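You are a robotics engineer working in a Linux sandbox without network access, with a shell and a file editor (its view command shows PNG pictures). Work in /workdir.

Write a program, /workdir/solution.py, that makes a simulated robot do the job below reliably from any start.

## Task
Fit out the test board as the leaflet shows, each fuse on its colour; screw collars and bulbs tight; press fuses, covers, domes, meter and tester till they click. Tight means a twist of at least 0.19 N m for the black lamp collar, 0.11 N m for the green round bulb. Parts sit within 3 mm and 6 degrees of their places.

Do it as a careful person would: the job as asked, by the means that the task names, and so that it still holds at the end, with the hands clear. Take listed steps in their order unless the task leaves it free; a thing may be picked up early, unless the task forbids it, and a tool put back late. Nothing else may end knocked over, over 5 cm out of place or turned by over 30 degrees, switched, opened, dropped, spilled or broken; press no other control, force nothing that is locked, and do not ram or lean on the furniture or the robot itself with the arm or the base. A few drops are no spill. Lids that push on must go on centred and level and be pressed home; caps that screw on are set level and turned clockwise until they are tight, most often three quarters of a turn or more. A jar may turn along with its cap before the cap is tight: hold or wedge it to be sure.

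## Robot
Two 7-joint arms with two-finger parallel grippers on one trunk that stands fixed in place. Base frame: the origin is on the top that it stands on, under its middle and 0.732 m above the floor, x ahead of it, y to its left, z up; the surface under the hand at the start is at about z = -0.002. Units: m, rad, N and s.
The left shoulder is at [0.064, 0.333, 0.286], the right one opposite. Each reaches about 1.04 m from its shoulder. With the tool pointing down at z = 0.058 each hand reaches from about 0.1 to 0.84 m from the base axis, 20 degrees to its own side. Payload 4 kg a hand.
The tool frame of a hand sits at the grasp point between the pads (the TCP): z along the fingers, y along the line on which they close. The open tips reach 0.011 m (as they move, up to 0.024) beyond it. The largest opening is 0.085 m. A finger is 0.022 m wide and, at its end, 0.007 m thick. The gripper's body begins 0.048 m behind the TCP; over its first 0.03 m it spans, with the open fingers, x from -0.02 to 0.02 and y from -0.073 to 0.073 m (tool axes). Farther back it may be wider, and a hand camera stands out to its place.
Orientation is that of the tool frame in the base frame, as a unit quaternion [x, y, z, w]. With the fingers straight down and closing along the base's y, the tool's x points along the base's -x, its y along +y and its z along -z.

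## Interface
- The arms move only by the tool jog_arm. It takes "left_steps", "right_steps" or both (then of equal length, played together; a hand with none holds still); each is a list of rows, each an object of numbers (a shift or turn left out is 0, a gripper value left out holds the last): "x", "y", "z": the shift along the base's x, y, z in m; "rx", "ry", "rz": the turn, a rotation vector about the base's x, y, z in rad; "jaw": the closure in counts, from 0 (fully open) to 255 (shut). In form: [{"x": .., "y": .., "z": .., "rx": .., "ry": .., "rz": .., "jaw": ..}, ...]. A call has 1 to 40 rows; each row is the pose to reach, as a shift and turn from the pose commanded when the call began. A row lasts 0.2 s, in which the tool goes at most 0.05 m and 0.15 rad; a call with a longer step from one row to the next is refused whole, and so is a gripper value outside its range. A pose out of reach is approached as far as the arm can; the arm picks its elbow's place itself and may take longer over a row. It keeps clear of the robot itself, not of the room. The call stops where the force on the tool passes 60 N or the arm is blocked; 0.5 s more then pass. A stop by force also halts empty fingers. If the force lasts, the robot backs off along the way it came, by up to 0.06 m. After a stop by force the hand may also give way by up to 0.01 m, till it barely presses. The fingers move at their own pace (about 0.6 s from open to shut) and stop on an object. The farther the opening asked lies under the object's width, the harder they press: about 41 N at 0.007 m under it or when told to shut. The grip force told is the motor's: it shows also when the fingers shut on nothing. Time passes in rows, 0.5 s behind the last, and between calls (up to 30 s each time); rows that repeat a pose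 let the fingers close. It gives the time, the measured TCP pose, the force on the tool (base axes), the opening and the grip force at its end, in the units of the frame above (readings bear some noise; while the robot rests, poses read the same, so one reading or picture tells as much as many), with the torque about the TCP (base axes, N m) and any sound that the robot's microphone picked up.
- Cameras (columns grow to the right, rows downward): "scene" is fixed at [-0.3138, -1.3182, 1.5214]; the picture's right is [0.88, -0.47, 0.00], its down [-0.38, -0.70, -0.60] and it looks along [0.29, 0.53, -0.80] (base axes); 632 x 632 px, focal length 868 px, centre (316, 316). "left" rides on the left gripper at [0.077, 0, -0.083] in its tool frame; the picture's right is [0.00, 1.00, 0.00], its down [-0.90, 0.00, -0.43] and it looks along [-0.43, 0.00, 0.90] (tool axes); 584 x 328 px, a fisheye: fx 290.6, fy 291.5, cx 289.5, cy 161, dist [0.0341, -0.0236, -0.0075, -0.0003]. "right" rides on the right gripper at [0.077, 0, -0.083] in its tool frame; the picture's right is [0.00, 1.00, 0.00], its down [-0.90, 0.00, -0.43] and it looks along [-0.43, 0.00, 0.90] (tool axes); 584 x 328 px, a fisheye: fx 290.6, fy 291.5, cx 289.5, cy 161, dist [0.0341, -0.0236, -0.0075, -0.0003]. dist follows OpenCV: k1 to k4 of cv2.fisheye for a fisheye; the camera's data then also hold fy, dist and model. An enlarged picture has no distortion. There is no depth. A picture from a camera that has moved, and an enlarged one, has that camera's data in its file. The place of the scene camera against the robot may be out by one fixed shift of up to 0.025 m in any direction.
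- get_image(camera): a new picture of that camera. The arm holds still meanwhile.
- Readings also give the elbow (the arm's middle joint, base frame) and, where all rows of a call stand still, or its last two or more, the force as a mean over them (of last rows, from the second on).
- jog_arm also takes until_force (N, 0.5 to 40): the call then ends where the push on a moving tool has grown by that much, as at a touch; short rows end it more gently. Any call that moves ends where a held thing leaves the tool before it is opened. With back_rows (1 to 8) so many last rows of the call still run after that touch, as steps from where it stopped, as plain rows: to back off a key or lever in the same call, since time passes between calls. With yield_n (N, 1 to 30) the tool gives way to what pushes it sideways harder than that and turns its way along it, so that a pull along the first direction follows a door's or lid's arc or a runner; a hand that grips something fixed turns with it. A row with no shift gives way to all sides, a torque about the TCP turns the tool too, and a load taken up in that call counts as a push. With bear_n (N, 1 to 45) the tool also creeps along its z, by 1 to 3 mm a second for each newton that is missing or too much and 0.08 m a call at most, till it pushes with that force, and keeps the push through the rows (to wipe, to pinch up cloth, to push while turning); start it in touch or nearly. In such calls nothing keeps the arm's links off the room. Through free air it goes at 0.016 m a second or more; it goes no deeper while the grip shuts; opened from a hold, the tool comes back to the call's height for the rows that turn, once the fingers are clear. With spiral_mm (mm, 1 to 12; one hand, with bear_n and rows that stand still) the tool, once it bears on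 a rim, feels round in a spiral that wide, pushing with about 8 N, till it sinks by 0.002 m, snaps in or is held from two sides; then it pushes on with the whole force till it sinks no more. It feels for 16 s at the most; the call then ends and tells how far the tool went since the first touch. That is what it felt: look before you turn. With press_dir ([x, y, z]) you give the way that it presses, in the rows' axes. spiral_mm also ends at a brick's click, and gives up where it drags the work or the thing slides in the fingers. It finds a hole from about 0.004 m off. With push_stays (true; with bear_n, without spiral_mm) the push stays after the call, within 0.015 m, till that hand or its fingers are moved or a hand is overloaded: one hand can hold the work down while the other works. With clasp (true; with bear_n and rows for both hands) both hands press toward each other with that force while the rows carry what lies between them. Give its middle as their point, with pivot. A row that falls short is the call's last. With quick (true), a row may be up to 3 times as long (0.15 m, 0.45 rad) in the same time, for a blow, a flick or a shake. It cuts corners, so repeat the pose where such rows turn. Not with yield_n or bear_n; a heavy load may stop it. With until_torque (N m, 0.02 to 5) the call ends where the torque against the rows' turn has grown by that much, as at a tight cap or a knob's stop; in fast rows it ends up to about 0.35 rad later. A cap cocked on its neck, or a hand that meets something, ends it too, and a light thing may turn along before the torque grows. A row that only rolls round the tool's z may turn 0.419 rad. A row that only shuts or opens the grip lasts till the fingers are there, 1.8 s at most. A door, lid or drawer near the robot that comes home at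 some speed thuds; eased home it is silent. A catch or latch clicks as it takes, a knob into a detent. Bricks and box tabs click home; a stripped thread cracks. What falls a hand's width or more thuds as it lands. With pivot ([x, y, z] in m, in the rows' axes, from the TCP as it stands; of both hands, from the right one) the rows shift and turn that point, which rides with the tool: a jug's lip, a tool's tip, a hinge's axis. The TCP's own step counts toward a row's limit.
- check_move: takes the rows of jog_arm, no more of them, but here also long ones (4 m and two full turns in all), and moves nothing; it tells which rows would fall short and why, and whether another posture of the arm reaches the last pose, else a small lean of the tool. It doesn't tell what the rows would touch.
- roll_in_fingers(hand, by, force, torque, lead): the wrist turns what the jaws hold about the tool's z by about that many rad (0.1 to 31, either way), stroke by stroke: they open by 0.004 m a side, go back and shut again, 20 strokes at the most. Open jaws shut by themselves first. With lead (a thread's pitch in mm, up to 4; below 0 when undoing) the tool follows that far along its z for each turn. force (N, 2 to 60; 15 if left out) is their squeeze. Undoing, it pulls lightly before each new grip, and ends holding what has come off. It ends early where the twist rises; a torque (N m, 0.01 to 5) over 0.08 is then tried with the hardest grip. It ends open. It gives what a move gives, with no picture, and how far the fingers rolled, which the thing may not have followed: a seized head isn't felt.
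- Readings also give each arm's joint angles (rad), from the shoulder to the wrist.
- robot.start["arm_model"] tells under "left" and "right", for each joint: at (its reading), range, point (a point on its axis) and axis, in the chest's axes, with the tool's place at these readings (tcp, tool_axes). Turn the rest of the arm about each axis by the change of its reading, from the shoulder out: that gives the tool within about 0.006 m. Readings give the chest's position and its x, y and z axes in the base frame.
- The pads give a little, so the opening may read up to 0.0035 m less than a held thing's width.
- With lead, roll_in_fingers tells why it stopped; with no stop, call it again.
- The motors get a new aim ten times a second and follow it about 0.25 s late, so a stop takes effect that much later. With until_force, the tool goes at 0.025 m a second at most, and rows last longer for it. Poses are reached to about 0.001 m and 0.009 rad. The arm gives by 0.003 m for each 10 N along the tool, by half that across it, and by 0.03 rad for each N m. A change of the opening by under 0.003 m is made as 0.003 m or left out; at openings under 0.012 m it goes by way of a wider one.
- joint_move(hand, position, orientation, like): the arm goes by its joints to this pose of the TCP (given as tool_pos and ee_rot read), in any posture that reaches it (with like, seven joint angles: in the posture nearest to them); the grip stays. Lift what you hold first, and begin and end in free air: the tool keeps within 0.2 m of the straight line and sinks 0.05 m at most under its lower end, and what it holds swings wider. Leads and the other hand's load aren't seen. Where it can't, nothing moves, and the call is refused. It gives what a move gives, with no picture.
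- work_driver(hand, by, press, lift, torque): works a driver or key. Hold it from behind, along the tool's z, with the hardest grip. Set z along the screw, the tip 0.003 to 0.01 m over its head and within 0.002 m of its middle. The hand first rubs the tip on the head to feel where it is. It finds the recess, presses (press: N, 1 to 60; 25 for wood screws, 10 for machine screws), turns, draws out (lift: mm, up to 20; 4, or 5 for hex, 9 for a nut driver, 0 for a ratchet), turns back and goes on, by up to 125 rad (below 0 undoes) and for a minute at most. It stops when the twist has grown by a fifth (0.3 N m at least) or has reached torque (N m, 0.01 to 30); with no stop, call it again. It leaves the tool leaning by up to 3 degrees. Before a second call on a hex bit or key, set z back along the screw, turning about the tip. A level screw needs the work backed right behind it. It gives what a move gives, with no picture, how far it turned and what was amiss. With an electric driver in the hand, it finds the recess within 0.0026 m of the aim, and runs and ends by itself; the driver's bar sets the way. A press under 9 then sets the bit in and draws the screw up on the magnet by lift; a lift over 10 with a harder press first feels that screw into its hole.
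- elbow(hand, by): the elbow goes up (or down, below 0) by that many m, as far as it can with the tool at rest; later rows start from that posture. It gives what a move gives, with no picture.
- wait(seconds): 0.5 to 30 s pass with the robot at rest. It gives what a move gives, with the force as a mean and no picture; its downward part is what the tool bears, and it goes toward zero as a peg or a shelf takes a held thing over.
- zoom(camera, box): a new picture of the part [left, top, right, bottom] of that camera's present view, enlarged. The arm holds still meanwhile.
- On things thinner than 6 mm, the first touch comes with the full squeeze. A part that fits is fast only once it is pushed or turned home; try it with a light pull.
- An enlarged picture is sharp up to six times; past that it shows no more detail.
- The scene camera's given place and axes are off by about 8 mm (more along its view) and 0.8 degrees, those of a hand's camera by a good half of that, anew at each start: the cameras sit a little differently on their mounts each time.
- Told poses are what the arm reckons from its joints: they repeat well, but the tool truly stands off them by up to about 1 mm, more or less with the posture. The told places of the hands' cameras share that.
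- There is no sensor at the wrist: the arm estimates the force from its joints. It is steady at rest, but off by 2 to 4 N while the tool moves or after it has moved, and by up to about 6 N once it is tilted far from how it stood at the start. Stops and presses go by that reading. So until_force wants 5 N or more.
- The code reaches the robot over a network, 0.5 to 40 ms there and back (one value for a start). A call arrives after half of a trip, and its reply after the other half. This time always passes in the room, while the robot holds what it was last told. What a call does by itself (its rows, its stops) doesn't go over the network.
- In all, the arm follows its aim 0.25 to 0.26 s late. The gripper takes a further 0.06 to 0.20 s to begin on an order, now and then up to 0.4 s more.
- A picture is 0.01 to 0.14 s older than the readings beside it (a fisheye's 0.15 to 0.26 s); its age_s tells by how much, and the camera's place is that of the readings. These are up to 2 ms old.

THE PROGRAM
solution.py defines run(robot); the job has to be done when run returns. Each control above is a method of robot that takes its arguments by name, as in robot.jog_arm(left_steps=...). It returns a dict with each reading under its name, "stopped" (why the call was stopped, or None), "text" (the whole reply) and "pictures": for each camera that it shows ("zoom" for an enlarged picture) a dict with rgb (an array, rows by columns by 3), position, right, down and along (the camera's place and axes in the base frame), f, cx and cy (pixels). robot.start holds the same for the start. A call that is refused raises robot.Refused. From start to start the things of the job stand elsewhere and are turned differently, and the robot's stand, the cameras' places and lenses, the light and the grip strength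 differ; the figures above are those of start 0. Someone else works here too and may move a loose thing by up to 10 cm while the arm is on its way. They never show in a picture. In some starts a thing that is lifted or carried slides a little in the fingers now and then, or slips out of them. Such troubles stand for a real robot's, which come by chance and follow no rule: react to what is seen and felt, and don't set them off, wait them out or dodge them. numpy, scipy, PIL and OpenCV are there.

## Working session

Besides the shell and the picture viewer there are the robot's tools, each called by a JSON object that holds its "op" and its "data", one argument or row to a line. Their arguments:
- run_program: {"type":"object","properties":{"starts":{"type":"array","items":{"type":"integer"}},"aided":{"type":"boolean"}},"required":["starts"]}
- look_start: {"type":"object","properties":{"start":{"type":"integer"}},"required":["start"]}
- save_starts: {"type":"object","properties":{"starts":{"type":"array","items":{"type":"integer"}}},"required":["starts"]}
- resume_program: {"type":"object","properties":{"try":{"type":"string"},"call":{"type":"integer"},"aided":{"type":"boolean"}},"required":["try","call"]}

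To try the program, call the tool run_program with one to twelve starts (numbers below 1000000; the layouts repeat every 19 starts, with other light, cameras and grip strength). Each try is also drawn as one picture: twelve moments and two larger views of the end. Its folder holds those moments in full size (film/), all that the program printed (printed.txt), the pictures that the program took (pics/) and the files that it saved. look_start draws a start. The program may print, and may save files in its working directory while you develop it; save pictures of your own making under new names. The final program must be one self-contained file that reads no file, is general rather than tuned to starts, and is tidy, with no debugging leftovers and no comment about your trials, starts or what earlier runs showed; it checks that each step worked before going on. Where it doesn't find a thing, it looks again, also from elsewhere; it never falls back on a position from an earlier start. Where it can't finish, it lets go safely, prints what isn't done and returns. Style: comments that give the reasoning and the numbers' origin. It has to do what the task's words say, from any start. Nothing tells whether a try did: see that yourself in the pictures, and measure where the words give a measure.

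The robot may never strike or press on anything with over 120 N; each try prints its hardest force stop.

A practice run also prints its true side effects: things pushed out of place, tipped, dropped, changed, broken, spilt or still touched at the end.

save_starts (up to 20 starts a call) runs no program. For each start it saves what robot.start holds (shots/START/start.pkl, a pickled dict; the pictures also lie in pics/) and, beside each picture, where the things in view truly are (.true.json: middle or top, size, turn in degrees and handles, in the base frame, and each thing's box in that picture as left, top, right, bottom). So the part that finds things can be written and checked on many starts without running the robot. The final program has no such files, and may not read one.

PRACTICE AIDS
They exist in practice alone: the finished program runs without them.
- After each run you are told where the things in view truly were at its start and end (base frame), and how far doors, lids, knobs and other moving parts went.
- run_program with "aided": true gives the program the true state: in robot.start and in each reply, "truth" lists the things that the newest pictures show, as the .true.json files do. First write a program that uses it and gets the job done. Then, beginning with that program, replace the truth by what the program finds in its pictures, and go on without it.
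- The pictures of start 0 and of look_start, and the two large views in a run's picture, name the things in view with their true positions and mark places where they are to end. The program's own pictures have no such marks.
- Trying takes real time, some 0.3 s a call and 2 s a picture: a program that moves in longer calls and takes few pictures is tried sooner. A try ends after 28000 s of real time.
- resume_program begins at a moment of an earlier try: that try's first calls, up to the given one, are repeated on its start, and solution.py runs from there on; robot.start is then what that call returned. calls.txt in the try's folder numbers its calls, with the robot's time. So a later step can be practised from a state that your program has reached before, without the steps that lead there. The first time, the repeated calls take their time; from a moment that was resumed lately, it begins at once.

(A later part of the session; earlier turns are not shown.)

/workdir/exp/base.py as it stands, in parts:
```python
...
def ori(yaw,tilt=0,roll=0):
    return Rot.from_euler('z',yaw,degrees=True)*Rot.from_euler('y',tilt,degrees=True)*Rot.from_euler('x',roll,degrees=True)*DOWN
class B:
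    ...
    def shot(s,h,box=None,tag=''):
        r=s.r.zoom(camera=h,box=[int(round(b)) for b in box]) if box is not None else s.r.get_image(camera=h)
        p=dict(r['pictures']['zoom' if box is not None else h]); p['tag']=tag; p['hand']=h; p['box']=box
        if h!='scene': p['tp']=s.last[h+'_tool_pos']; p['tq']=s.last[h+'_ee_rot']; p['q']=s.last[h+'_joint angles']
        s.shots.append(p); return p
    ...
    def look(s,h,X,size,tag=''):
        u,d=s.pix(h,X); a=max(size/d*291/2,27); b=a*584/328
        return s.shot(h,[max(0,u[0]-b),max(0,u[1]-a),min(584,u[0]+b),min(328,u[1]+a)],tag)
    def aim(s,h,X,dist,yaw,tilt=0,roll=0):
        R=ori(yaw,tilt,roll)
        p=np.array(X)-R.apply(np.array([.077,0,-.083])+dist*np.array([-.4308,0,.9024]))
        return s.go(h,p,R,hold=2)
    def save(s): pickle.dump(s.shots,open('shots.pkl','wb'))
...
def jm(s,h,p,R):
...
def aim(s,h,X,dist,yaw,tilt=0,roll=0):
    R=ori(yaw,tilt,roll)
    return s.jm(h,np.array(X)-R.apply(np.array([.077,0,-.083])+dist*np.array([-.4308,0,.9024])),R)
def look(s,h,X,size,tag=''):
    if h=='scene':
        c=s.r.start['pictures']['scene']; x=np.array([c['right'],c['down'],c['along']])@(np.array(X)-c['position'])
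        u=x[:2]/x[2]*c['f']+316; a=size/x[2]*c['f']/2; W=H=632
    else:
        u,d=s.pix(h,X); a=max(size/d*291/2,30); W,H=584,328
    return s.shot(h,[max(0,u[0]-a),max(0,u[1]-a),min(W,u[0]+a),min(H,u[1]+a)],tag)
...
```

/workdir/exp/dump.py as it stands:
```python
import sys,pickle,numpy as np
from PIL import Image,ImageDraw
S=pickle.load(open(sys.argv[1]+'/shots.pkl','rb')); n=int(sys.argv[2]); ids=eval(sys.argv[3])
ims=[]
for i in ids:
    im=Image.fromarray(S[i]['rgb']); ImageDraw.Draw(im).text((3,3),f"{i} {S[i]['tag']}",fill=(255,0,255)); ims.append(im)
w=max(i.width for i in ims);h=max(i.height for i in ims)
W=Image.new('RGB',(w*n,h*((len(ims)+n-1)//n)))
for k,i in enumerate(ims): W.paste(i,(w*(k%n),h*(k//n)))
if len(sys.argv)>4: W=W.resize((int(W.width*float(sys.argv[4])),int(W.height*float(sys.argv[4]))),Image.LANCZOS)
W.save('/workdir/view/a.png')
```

View /workdir/view/a.png

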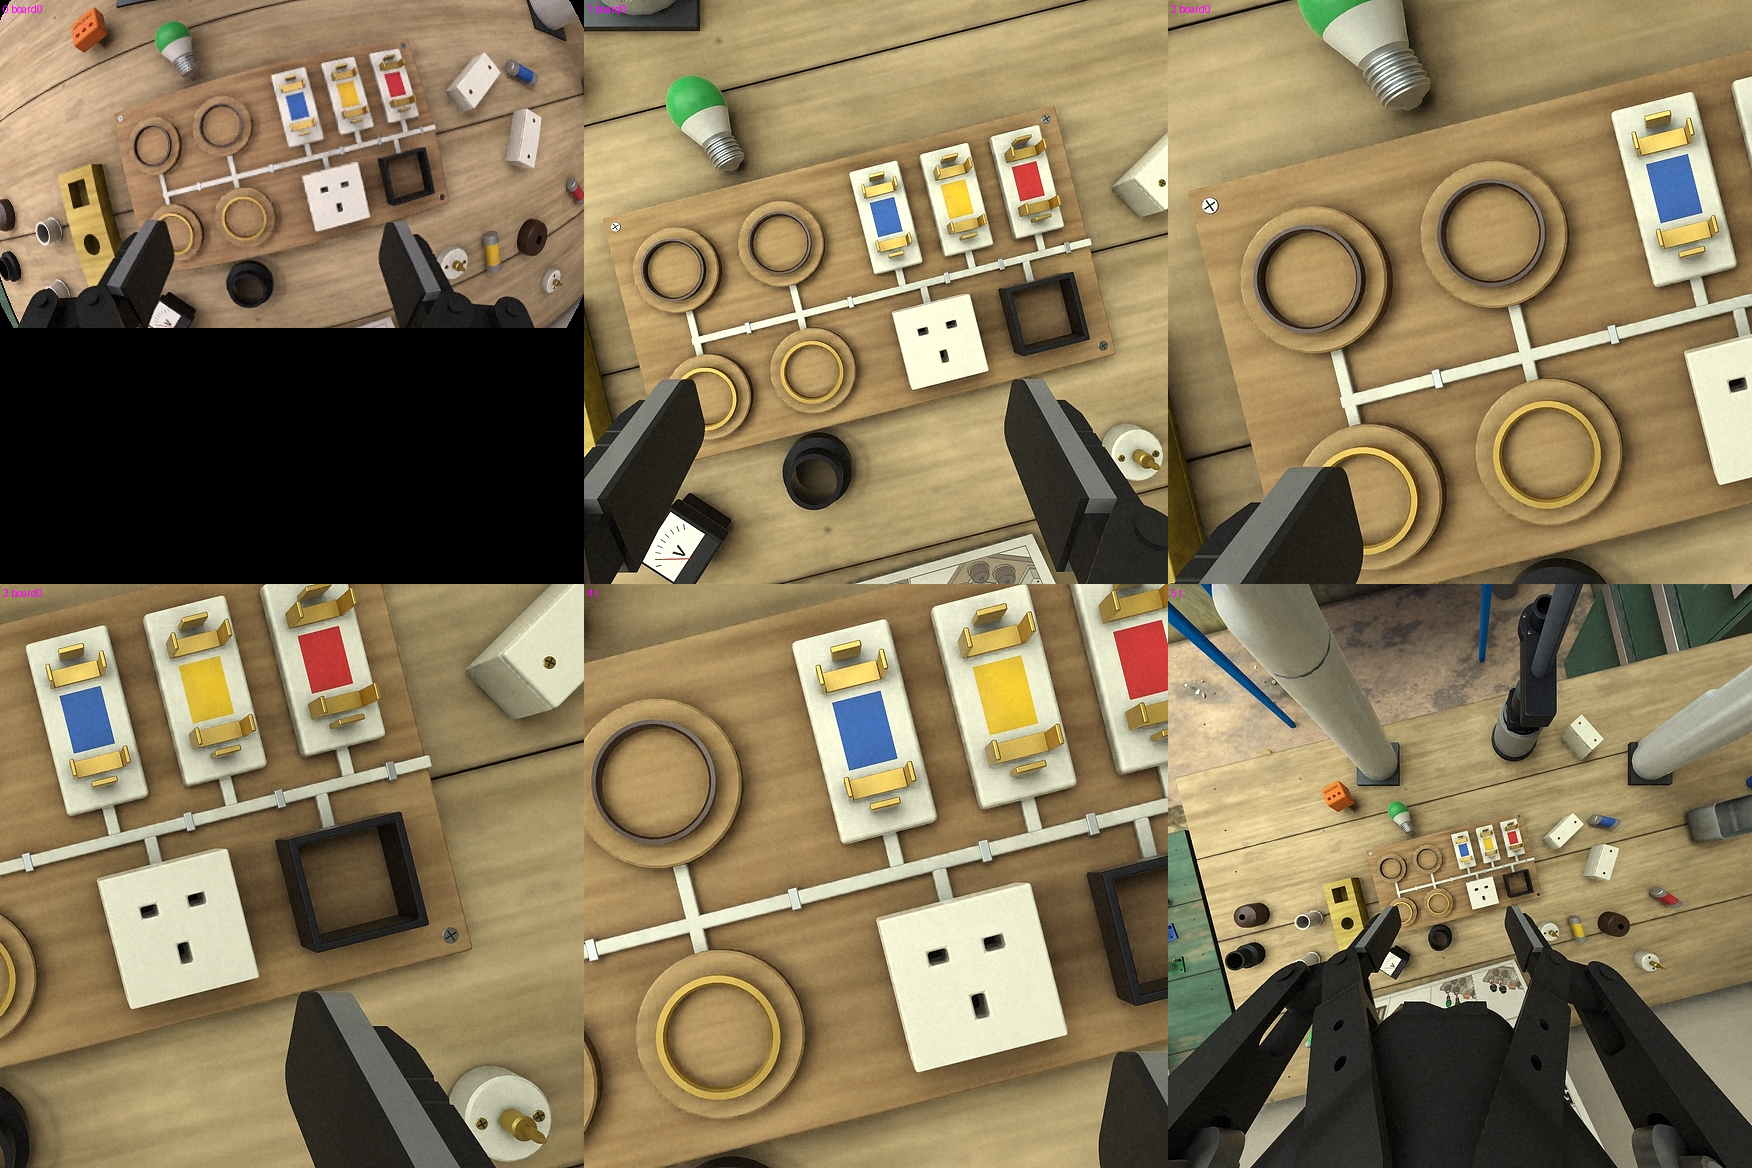

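```bash
cd /workdir; cat > exp/handgrid.py <<'E'
import pickle,numpy as np,cv2
from scipy.spatial.transform import Rotation as Rot
S=pickle.load(open('runs/005_start2/shots.pkl','rb'))
P=np.array([.3,-.72,.25]); v=P+[0,0,.1]-S[0]['position']; v/=np.linalg.norm(v)
r=np.cross(v,[0,0,1]); r/=np.linalg.norm(r); dn=np.cross(v,r)
R0=Rot.from_matrix(np.c_[r,np.cross(dn,r),dn])
import sys
off=float(sys.argv[1])*r+float(sys.argv[2])*dn
out=[]
for i in (0,2,5):
    p=S[i]; ax=0 if p['tag']=='hand0' else 1
    R=R0*Rot.from_euler('z',90*ax,degrees=True); im=(255*(p['rgb']/255.)**.6).astype(np.uint8).copy()
    def pr(a,z):
        X=np.zeros(3);X[ax]=a;X[2]=z
        x=np.array([p['right'],p['down'],p['along']])@(R.apply(X)+P+off-p['position'])
        return tuple(int(round(v)) for v in x[:2]/x[2]*p['f']+[p['cx'],p['cy']])
    for a in range(-140,141,20):
        for z in range(-340,41,20):
            cv2.circle(im,pr(a/1e3,z/1e3),1,(255,0,255) if a and z else (255,255,0),-1)
        cv2.putText(im,str(a),(pr(a/1e3,0)[0]-10,625),0,.33,(0,0,255))
    for z in range(-340,41,20): cv2.putText(im,str(z),(0,pr(0,z/1e3)[1]+3),0,.35,(0,0,255))
    out.append(im)
cv2.imwrite('view/a.png',np.hstack(out)[...,::-1])
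E
python3 exp/handgrid.py 0 0 && echo ok
```

```text
ok
```

View /workdir/view/a.png

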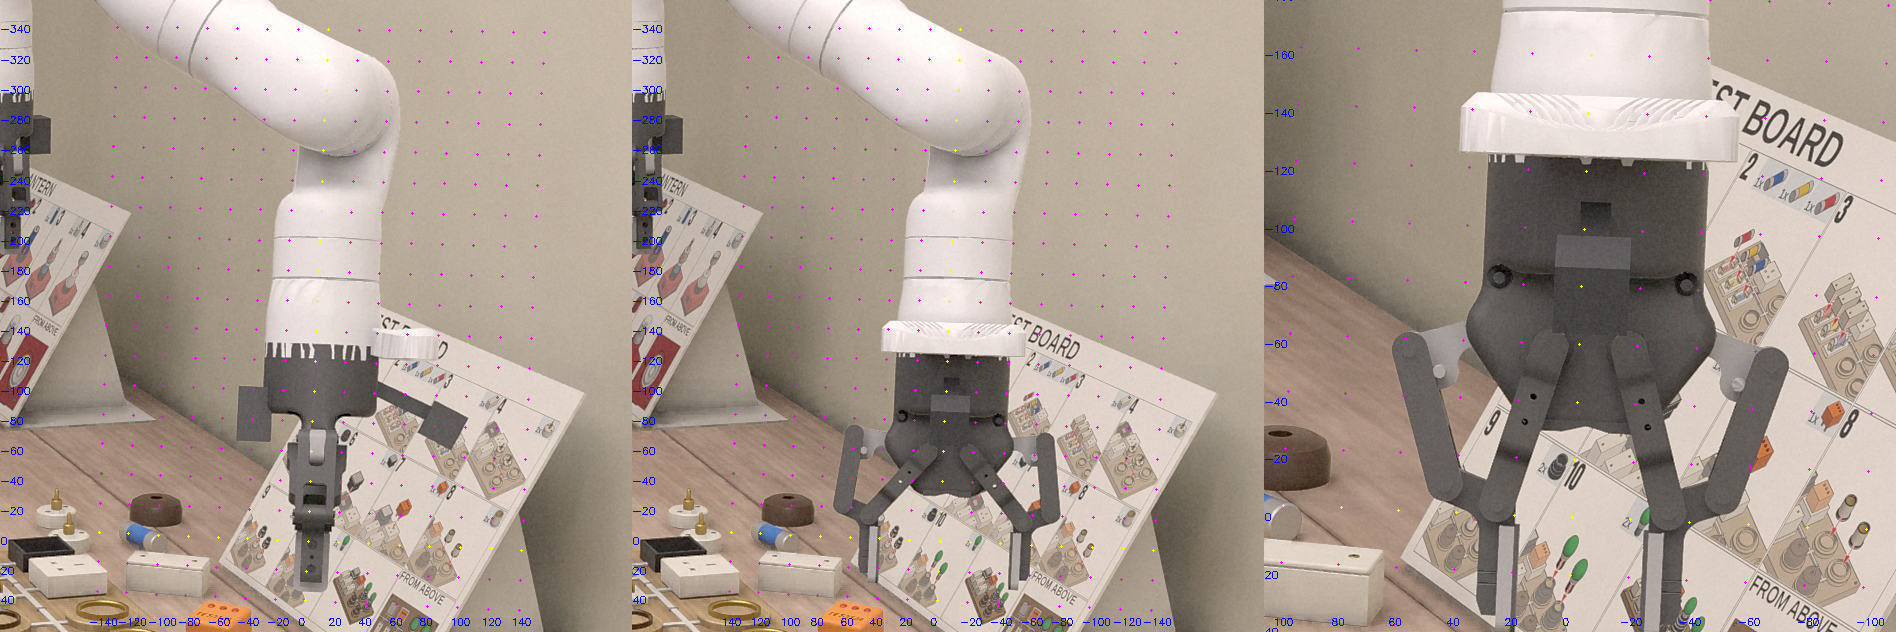

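```bash
cd /workdir
cat exp/base.py - > solution.py <<'E'
def run(robot):
    b=B(robot)
    b.jm('left',[.25,.65,.35],ori(150))
    C=np.array([.34,-.14,.01]); u=Rot.from_euler('z',14,degrees=True)
    def board(h,views):
      for k,(d,yaw,tilt,roll) in enumerate(views):
        if b.aim(h,C,d,yaw,tilt,roll):
            b.last=robot.wait(seconds=.5)
            b.shot(h,[130,1,450,321],'B%s%d'%(h[0],k))
            for o in (-.09,.09): b.look(h,C+u.apply([0,o,0]),.21,'B%s%d'%(h[0],k))
    board('right',[(.33,0,25,0),(.33,0,-15,0),(.33,-50,0,0),(.36,-100,10,0),(.33,-160,25,0),(.33,180,-5,0),(.33,120,0,0),(.33,90,25,0),(.3,70,-25,0),(.45,60,20,0)])
    b.jm('right',[.25,-.65,.35],ori(60))
    board('left',[(.33,0,25,0),(.33,-50,0,0),(.3,-60,-28,0),(.36,-100,10,0),(.33,-160,25,0),(.33,120,25,0),(.36,80,25,0)])
    T=robot.start['truth']
    def part(h,name,X,yaw,size=.095):
        for d,dy,tilt in ((.2,0,25),(.2,0,-25),(.2,50,-10)):
            if b.aim(h,X,d+(.06 if tilt<-20 else 0),yaw+dy,tilt):
                b.last=robot.wait(seconds=.5); b.look(h,X,size,name)
    part('left','fuse',[.208,.212,.005],-150)
    part('left','cover',[.307,.198,.01],-150,.11)
    part('left','switch',[.471,.079,.014],-110,.07)
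    part('left','dome',[.455,.236,.007],-110,.08)
    b.jm('left',[.25,.65,.35],ori(150))
    part('right','collar',[.485,-.182,.009],50,.08)
    part('right','meter',[.537,-.286,.01],40,.085)
    part('right','holder',[.44,-.49,.009],40,.07)
    part('right','rack',[.4,-.385,.009],60,.24)
    part('right','bulb',[.205,-.235,.02],130,.11)
    part('right','tester',[.16,-.405,.016],110,.08)
    b.save()
E
```

```text
(no output)
```

{"op": "run_program", "data": {
  "starts": [4],
  "aided": true
}}

```text
start 4: the program ran to its end; ended at 262 s after 166 calls; force stops 0; side effects: none; picture: runs/006_start4/film.png
truly, at the start (base frame, m): porcelain tumbler switch middle [0.544, 0.317, 0.014], turned -158.0 degrees; porcelain lamp holder middle [0.542, -0.497, 0.009], turned 91.0 degrees; porcelain tumbler switch middle [0.471, 0.079, 0.014], turned -83.0 degrees; porcelain lamp holder middle [0.44, -0.49, 0.009], turned -54.0 degrees; red cartridge fuse middle [0.39, 0.36, 0.005], turned 146.0 degrees; yellow cartridge fuse middle [0.465, 0.148, 0.005], turned 107.0 degrees; blue cartridge fuse middle [0.208, 0.212, 0.005], turned -14.0 degrees; porcelain fuse cover middle [0.235, 0.107, 0.01], turned -136.0 degrees; porcelain fuse cover middle [0.307, 0.198, 0.01], turned 73.0 degrees; porcelain fuse cover middle [0.015, 0.153, 0.01], turned 132.0 degrees; brown switch dome middle [0.455, 0.236, 0.007], turned -97.0 degrees; brown switch dome middle [0.43, -0.633, 0.007], turned -149.0 degrees; square volt meter middle [0.537, -0.286, 0.01], turned 147.0 degrees; orange socket tester middle [0.16, -0.405, 0.016], turned -61.0 degrees; black lamp collar middle [0.485, -0.182, 0.009], turned -39.0 degrees; black lamp collar middle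 [0.528, -0.644, 0.009], turned -61.0 degrees
truly, at the end (base frame, m): porcelain tumbler switch middle [0.544, 0.317, 0.014], turned -158.0 degrees; porcelain lamp holder middle [0.542, -0.497, 0.009], turned 91.0 degrees; porcelain tumbler switch middle [0.471, 0.079, 0.014], turned -83.0 degrees; porcelain lamp holder middle [0.44, -0.49, 0.009], turned -54.0 degrees; red cartridge fuse middle [0.39, 0.36, 0.005], turned 146.0 degrees; yellow cartridge fuse middle [0.465, 0.148, 0.005], turned 107.0 degrees; blue cartridge fuse middle [0.208, 0.212, 0.005], turned -14.0 degrees; porcelain fuse cover middle [0.235, 0.107, 0.01], turned -136.0 degrees; porcelain fuse cover middle [0.307, 0.198, 0.01], turned 73.0 degrees; porcelain fuse cover middle [0.015, 0.153, 0.01], turned 132.0 degrees; brown switch dome middle [0.455, 0.236, 0.007], turned -97.0 degrees; brown switch dome middle [0.43, -0.633, 0.007], turned -149.0 degrees; square volt meter middle [0.537, -0.286, 0.01], turned 147.0 degrees; orange socket tester middle [0.16, -0.405, 0.016], turned -61.0 degrees; black lamp collar middle [0.485, -0.182, 0.009], turned -39.0 degrees; black lamp collar middle [0.528, -0.644, 0.009], turned -61.0 degrees
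0.65 0.35] err [ 0.  -0.4  0. ] [ 0.002  0.001 -0.005] dq [ 0.04 -0.    0.06  0.   -0.01 -0.    0.01] t 179.3 None real 6.8
jm right [ 0.506 -0.157  0.101] err [-0.6  0.  -0.4] [-0.    -0.     0.003] dq [ 0.   -0.02 -0.01  0.02  0.02 -0.   -0.  ] t 184.7 None real 4.0
jm right [ 0.423 -0.255  0.132] err [ 0.4 -0.5  0.4] [-0.    -0.004 -0.004] dq [ 0.02 -0.    0.03  0.   -0.02  0.01  0.02] t 189.8 None real 2.9
jm right [ 0.49  -0.208  0.103] err [-0.3 -0.1  0.1] [-0.001 -0.004 -0.001] dq [ 0.01 -0.    0.02  0.01 -0.02 -0.    0.02] t 193.6 None real 2.0
jm right [ 0.562 -0.265  0.102] err [-0.2  0.6 -0.4] [-0.001  0.001  0.004] dq [ 0.   -0.01 -0.    0.01  0.01  0.    0.  ] t 198.5 None real 2.8
jm right [ 0.464 -0.348  0.133] err [0.1 0.1 0.3] [ 0.003  0.004 -0.003] dq [ 0.02 -0.    0.03 -0.   -0.01  0.01  0.01] t 203.5 None real 2.8
jm right [ 0.537 -0.312  0.104] err [-0.2  0.2 -0.4] [-0.     0.001  0.   ] dq [ 0.02  0.    0.04  0.   -0.03  0.01  0.03] t 207.0 None real 1.8
jm right [ 0.465 -0.469  0.101] err [0.  0.6 0.1] [ 0.001 -0.     0.002] dq [ 0.03 -0.    0.04  0.   -0.03 -0.01  0.03] t 211.9 None real 2.8
jm right [ 0.367 -0.552  0.132] err [-0.3  0.5 -0.2] [0.001 0.001 0.005] dq [ 0.    0.    0.01 -0.   -0.    0.01  0.01] t 217.9 None real 3.4
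jm right [ 0.44  -0.516  0.103] err [ 0.7  0.  -0.3] [0.004 0.003 0.   ] dq [-0.02  0.01 -0.02 -0.01  0.01  0.01 -0.01] t 220.9 None real 1.4
jm right [ 0.416 -0.357  0.101] err [-0.1 -0.5  0.3] [ 0.003  0.    -0.001] dq [ 0.03 -0.    0.05  0.   -0.03 -0.01  0.03] t 227.2 None real 3.5
jm right [ 0.352 -0.468  0.132] err [ 0.2  0.1 -0. ] [ 0.003 -0.001 -0.002] dq [-0.01  0.   -0.   -0.    0.    0.    0.  ] t 233.7 None real 3.7
jm right [ 0.409 -0.409  0.103] err [-0.2  0.4  0.4] [0.002 0.002 0.004] dq [-0.01  0.   -0.01 -0.    0.01  0.01 -0.  ] t 236.6 None real 1.3
jm right [ 0.184 -0.21   0.112] err [-0.1 -0.1 -0.1] [-0.001  0.001 -0.001] dq [-0.03  0.02 -0.03 -0.02  0.02 -0.01 -0.01] t 244.9 None real 4.7
jm right [ 0.267 -0.308  0.143] err [-0.3 -0.3  0.1] [-0.001 -0.004 -0.003] dq [ 0.02 -0.01  0.03  0.   -0.01  0.    0.01] t 252.8 None real 4.7
jm right [ 0.231 -0.235  0.114] err [0.3 0.  0.5] [ 0.003 -0.     0.006] dq [-0.02 -0.   -0.01 -0.    0.    0.    0.01] t 256.2 None real 1.6
no ik [ 0.14874923 -0.37408877  0.10821807]
jm right [ 0.193 -0.495  0.139] err [ 0.2  0.2 -0.2] [-0.    -0.001  0.002] dq [-0. -0. -0.  0.  0. -0.  0.] t 261.5 None real 3.0
no ik [ 0.1843832  -0.41387476  0.11040844]
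```

```bash
cd /workdir; grep -v '^jm' runs/006_start4/printed.txt; python3 - <<'E'
import pickle
S=pickle.load(open('runs/006_start4/shots.pkl','rb'))
print([(i,s['tag']) for i,s in enumerate(S) if i==0 or S[i-1]['tag']!=s['tag']],len(S))
E
python3 exp/dump.py runs/006_start4 6 "[i for i in range(len(S)) if S[i]['tag'][0]!='B']" .56
```

```text
no ik [0.17951205 0.19555248 0.09721807]
no ik [0.21250583 0.23755385 0.09940844]
no ik [ 0.14874923 -0.37408877  0.10821807]
no ik [ 0.1843832  -0.41387476  0.11040844]
[(0, 'Br0'), (3, 'Br1'), (6, 'Br2'), (9, 'Br3'), (12, 'Br4'), (15, 'Br5'), (18, 'Br6'), (21, 'Br7'), (24, 'Br8'), (27, 'Br9'), (30, 'Bl0'), (33, 'Bl1'), (36, 'Bl2'), (39, 'Bl3'), (42, 'Bl4'), (45, 'Bl5'), (48, 'Bl6'), (51, 'fuse'), (52, 'cover'), (55, 'switch'), (58, 'dome'), (61, 'collar'), (64, 'meter'), (67, 'holder'), (70, 'rack'), (73, 'bulb'), (76, 'tester')] 77
```

View /workdir/view/a.png

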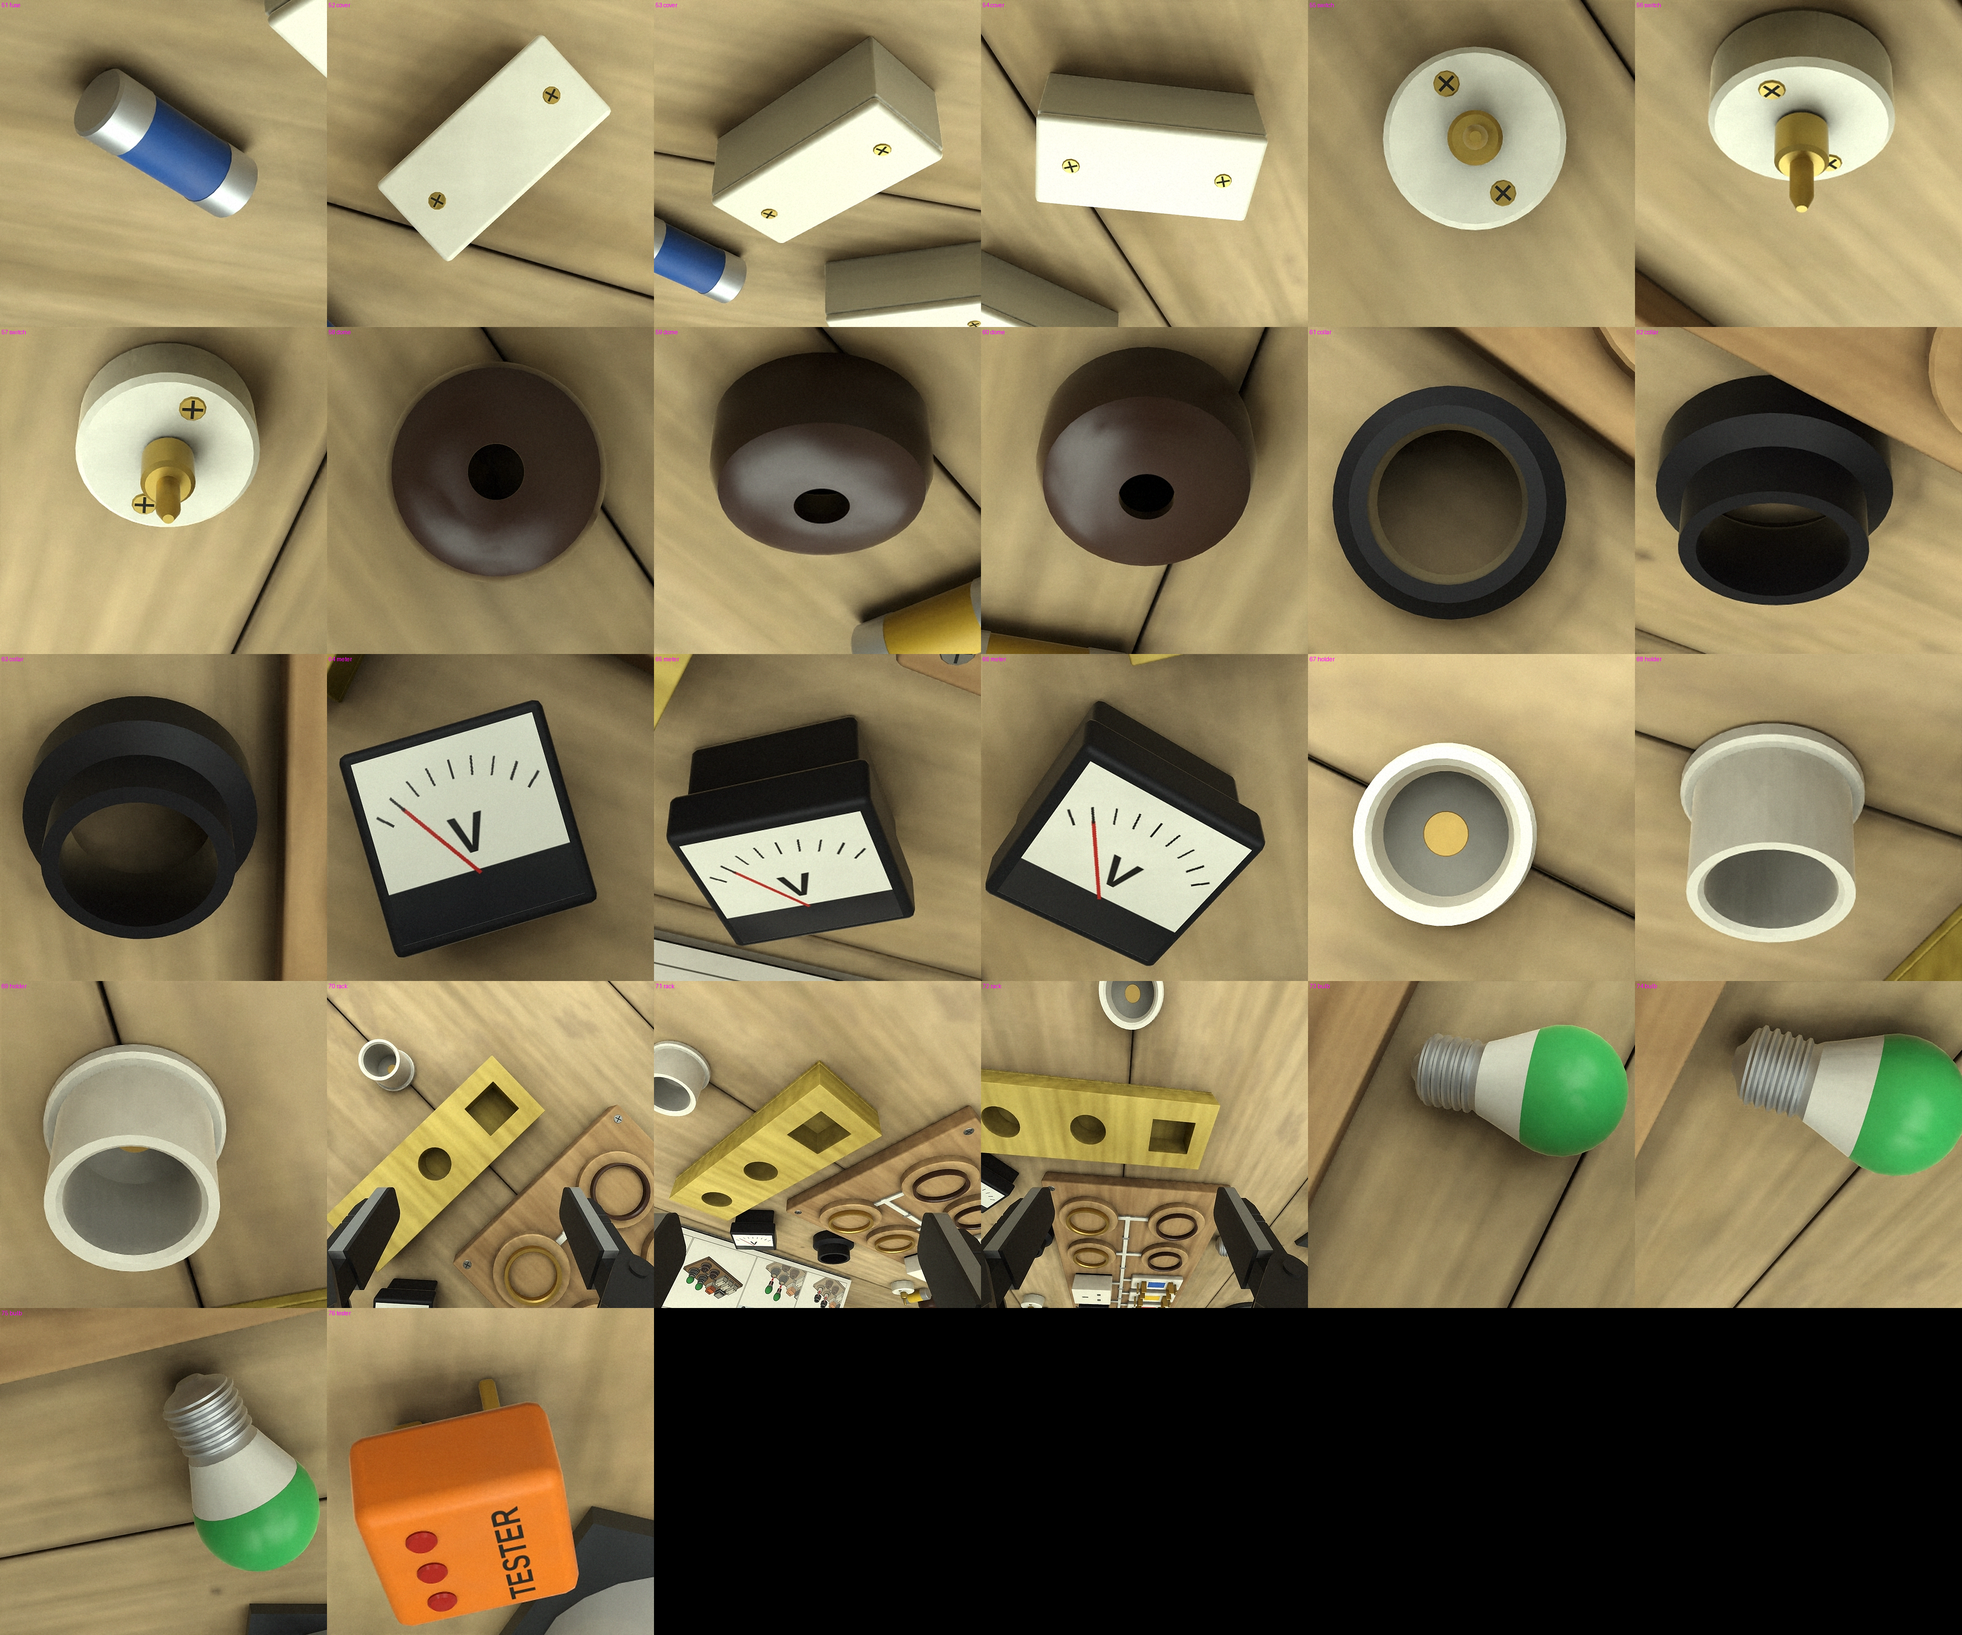

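```bash
cd /workdir; cat > exp/ba.py <<'E'
import pickle,numpy as np,cv2
from scipy.spatial.transform import Rotation as Rot
from scipy.optimize import least_squares
np.set_printoptions(precision=4,suppress=True,linewidth=200)
S=pickle.load(open('runs/006_start4/shots.pkl','rb'))
# told camera in tool frame
for i in (0,1,3,9,12,30,33,40):
    p=S[i]; R=Rot.from_quat(p['tq']).inv(); print(i,R.apply(p['position']-p['tp']),R.apply(p['along']),R.apply(p['right']),p['f'],p['cx'],p['cy'],np.round(p['box']))
def cam(p,x):
    M=np.array([p['right'],p['down'],p['along']]).T; U,_,V=np.linalg.svd(M); M=U@V
    return p['position']+M@x[:3], M@Rot.from_rotvec(x[3:6]).as_matrix()
def ortho(p,x,z,c=(.34,-.14),yaw=14,res=.0005,W=900,H=600):
    a=np.radians(yaw); o,M=cam(p,x); K=np.array([[p['f'],0,p['cx']-.5],[0,p['f'],p['cy']-.5],[0,0,1]])
    ex=np.array([np.cos(a),np.sin(a),0]); ey=np.array([-np.sin(a),np.cos(a),0])
    A=np.c_[ey*res,ex*res,np.r_[c,z]-ey*res*W/2-ex*res*H/2-o]; Hm=K@M.T@A
    return cv2.warpPerspective(p['rgb'],Hm,(W,H),flags=cv2.INTER_CUBIC|cv2.WARP_INVERSE_MAP),Hm
if __name__=='__main__':
  sift=cv2.SIFT_create(contrastThreshold=.02); F=[]
  for p in S[:51]:
    im,Hm=ortho(p,np.zeros(6),.012); k,d=sift.detectAndCompute(cv2.cvtColor(im,cv2.COLOR_RGB2GRAY),None)
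    keep=[i for i,a in enumerate(k) if a.size<14]
    u=np.array([k[i].pt for i in keep]); v=np.c_[u,np.ones(len(u))]@Hm.T; v=v[:,:2]/v[:,2:]
    r=np.c_[(v-[p['cx']-.5,p['cy']-.5])/p['f'],np.ones(len(v))]
    F.append((u,r/np.linalg.norm(r,axis=1)[:,None],d[keep]))
  bf=cv2.BFMatcher(); I=[];J=[];A=[];B=[]
  for i in range(51):
    for j in range(i):
      if i//3==j//3: continue
      for m,n in bf.knnMatch(F[i][2],F[j][2],k=2):
        if m.distance<.8*n.distance and np.linalg.norm(F[i][0][m.queryIdx]-F[j][0][m.trainIdx])<50:
          I.append(i);J.append(j);A.append(F[i][1][m.queryIdx]);B.append(F[j][1][m.trainIdx])
  I,J,A,B=map(np.array,(I,J,A,B)); print(len(I))
  def res(x):
    C=[cam(p,x[:6] if p['hand']=='right' else x[6:12]) for p in S[:51]]; O=np.array([c[0] for c in C]); M=np.array([c[1] for c in C])
    a=np.einsum('nij,nj->ni',M[I],A); b=np.einsum('nij,nj->ni',M[J],B); n=np.cross(a,b); n/=np.linalg.norm(n,axis=1)[:,None]
    return np.sum(n*(O[I]-O[J]),1)*1e3
  x=np.zeros(12)
  for sc in (3,1,.5): x=least_squares(res,x,loss='cauchy',f_scale=sc,x_scale=.001).x; print(x*1e3,np.median(abs(res(x))))
  np.save('exp/cal4.npy',x)
E
python3 exp/ba.py
```

```text
0 [ 0.0771 -0.0008 -0.0831] [-0.4303 -0.0004  0.9027] [0.0011 1.     0.001 ] 425.8 290.6 291.8 [130   1 450 321]
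1 [ 0.0771 -0.0008 -0.0831] [-0.4303 -0.0004  0.9027] [0.0011 1.     0.001 ] 821.1 543.8 225.6 [125.  91. 303. 269.]
3 [ 0.0775 -0.0006 -0.0828] [-0.4316  0.0006  0.9021] [ 0.0009  1.     -0.0004] 425.8 290.6 291.8 [130   1 450 321]
9 [ 0.0771 -0.0006 -0.0832] [-0.4303  0.001   0.9027] [ 0.0014  1.     -0.0003] 425.8 290.6 291.8 [130   1 450 321]
12 [ 0.0774 -0.0003 -0.0832] [-0.4308 -0.0003  0.9024] [-0.0002  1.      0.0004] 425.8 290.6 291.8 [130   1 450 321]
30 [ 0.0781 -0.0014 -0.0831] [-0.4302  0.0011  0.9028] [ 0.0019  1.     -0.0002] 425.8 290.6 291.8 [130   1 450 321]
33 [ 0.078  -0.0008 -0.0828] [-0.4308  0.0009  0.9024] [ 0.0008  1.     -0.0007] 425.8 290.6 291.8 [130   1 450 321]
40 [ 0.0782 -0.0009 -0.083 ] [-0.43   -0.0006  0.9028] [0.     1.     0.0006] 978.4 184.3 66.5 [239. 142. 395. 298.]
53767
[ 3.2546  2.7473 37.949  18.3169  9.1523 -1.8233  1.2299  3.7831 26.456  -7.2788 -5.7076 -6.0419] 0.601893389657368
[ 5.7156  0.9109 22.2204 11.7504  2.5702  6.1699  1.0096  4.2925  8.785  -6.1018 -5.0318  2.2432] 0.5286214669131435
[ 6.2957 -0.2731 16.9878  8.0426  1.2307  7.6257  0.9221  4.4188  3.1257 -5.8952 -4.7618  3.7898] 0.5126794916885218
```

```bash
cd /workdir; cat > exp/ba2.py <<'E'
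import re
src=open('exp/ba.py').read()
src=src[:src.index("  def res(x)")].replace("if __name__=='__main__':","if 1:")
src=re.sub(r"for i in \(0,1,3.*\n.*\n","",src)
exec(src)
sel=np.random.default_rng(0).permutation(len(I))[:14000]; I,J,A,B=I[sel],J[sel],A[sel],B[sel]
def px(x,i): return (x[:6] if S[i]['hand']=='right' else x[6:12])+x[12+6*(i//3):18+6*(i//3)]
def rays(x):
    C=[cam(S[i],px(x,i)) for i in range(51)]; O=np.array([c[0] for c in C]); M=np.array([c[1] for c in C])
    return O[I],np.einsum('nij,nj->ni',M[I],A),O[J],np.einsum('nij,nj->ni',M[J],B)
def res(x,w):
    o,a,p,b=rays(x); t=o-p; t/=np.linalg.norm(t,axis=1)[:,None]
    e=np.sum(np.cross(a,b)*t,1)/np.sqrt(np.sum(np.cross(a,t)**2+np.cross(b,t)**2,1))*1e3
    return np.r_[e*w/.5,x[12:]/np.tile([.0005]*3+[.001]*3,17)]
x=np.zeros(12+17*6)
for sc in (10,5,2,1,.7,.7):
    e=res(x,.5)[:len(I)]; w=1/(1+(e/sc)**2)
    x=least_squares(res,x,args=(w,),x_scale=.001,max_nfev=4).x; print(x[:12]*1e3,np.median(abs(res(x,.5))))
print((x[12:].reshape(-1,6)*1e3).round(1))
np.save('exp/cal4.npy',x)
E
python3 exp/ba2.py
```

```text
53767
[ 1.012  -0.1413  0.1355  2.0924  3.2402  0.1587  0.534   0.8665 -0.1951 -3.178  -2.0689 -0.1741] 7.687581271370066
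[  1.457   -1.0423   1.32     4.0533   7.2271 -11.8934   0.1585   1.0713  -2.8583  -6.1239  -1.6488 -13.992 ] 4.797393700689173
[  1.6666  -1.5618   2.2906   2.2542   8.3128 -12.8658   0.2752   0.9166  -3.4711  -8.971   -2.1131 -15.9102] 3.8417257754256404
[  1.9744  -2.093    2.0162   0.6139   8.0885 -11.8129   0.384    0.7829  -4.1829 -10.527   -2.4984 -15.394 ] 3.5665304872725123
[  2.0765  -2.2606   1.6663  -0.0942   8.0599 -11.158    0.4459   0.7286  -4.6414 -11.3086  -2.7224 -15.116 ] 3.46538746801578
[  2.1429  -2.3166   1.3609  -0.1577   8.1855 -11.2198   0.4756   0.7481  -5.1685 -11.6568  -2.8554 -15.4087] 3.3448781812542485
[[ 1.8 -0.5  1.5 -2.2 -4.3 -0.2]
 [ 0.4  0.9 -0.2 -1.6  0.1 -0.9]
 [-0.5  1.1 -3.9  0.6  0.9  1.1]
 [-0.  -0.1 -1.7 -2.6 -1.   1.8]
 [-1.7  0.9 -0.5  1.6  1.6 -1. ]
 [ 0.  -1.   0.8  1.6  0.2  1.1]
 [ 0.6 -0.8  0.9  0.3 -0.3 -0.2]
 [-0.1  0.4  1.7 -0.5  2.7  0.5]
 [-0.4 -0.6 -0.6  1.  -0.  -1.1]
 [-0.3 -0.3  2.   1.8  0.1 -1.2]
 [ 0.3 -0.1 -0.1 -1.  -0.9  0.5]
 [ 1.1 -0.9  3.5  1.3 -1.4  1.4]
 [-0.5  0.1  1.3  0.1  1.6 -1.4]
 [-0.1  0.8 -0.8  4.3  0.7 -1.8]
 [ 0.3  0.7 -0.4 -1.2 -1.7 -1.3]
 [ 0.4 -0.1 -0.6 -1.4 -1.1  0.7]
 [-1.6 -0.6 -2.9 -2.2  2.7  1.8]]
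```

```bash
cd /workdir; cat > /tmp/t.py <<'E'
import sys,io,contextlib; sys.path.insert(0,'exp')
with contextlib.redirect_stdout(io.StringIO()):
    from ba import *
x=np.array([2,-2,1.4,0,8,-5])*1e-3
res=.00025;W=1600;H=900
a,_=ortho(S[28],x,.012,res=res,W=W,H=H);b,_=ortho(S[29],x,.012,res=res,W=W,H=H)
im=np.hstack([a[:,:W//2],b[:,W//2:]]).copy()
for y in range(-190,191,10):
    for xx in range(-110,111,10): cv2.circle(im,(int(W/2+y*4),int(H/2+xx*4)),1,(255,0,255) if y%50 or xx%50 else (0,255,255),-1)
    if y%20==0: cv2.putText(im,str(y),(int(W/2+y*4)-12,12),0,.4,(0,0,255))
for xx in range(-100,101,20): cv2.putText(im,str(xx),(0,int(H/2+xx*4)+4),0,.4,(0,0,255))
print(S[28]['position'])
cv2.imwrite('view/a.png',im[...,::-1])
E
python3 /tmp/t.py
```

```text
[ 0.3188 -0.1776  0.4587]
```

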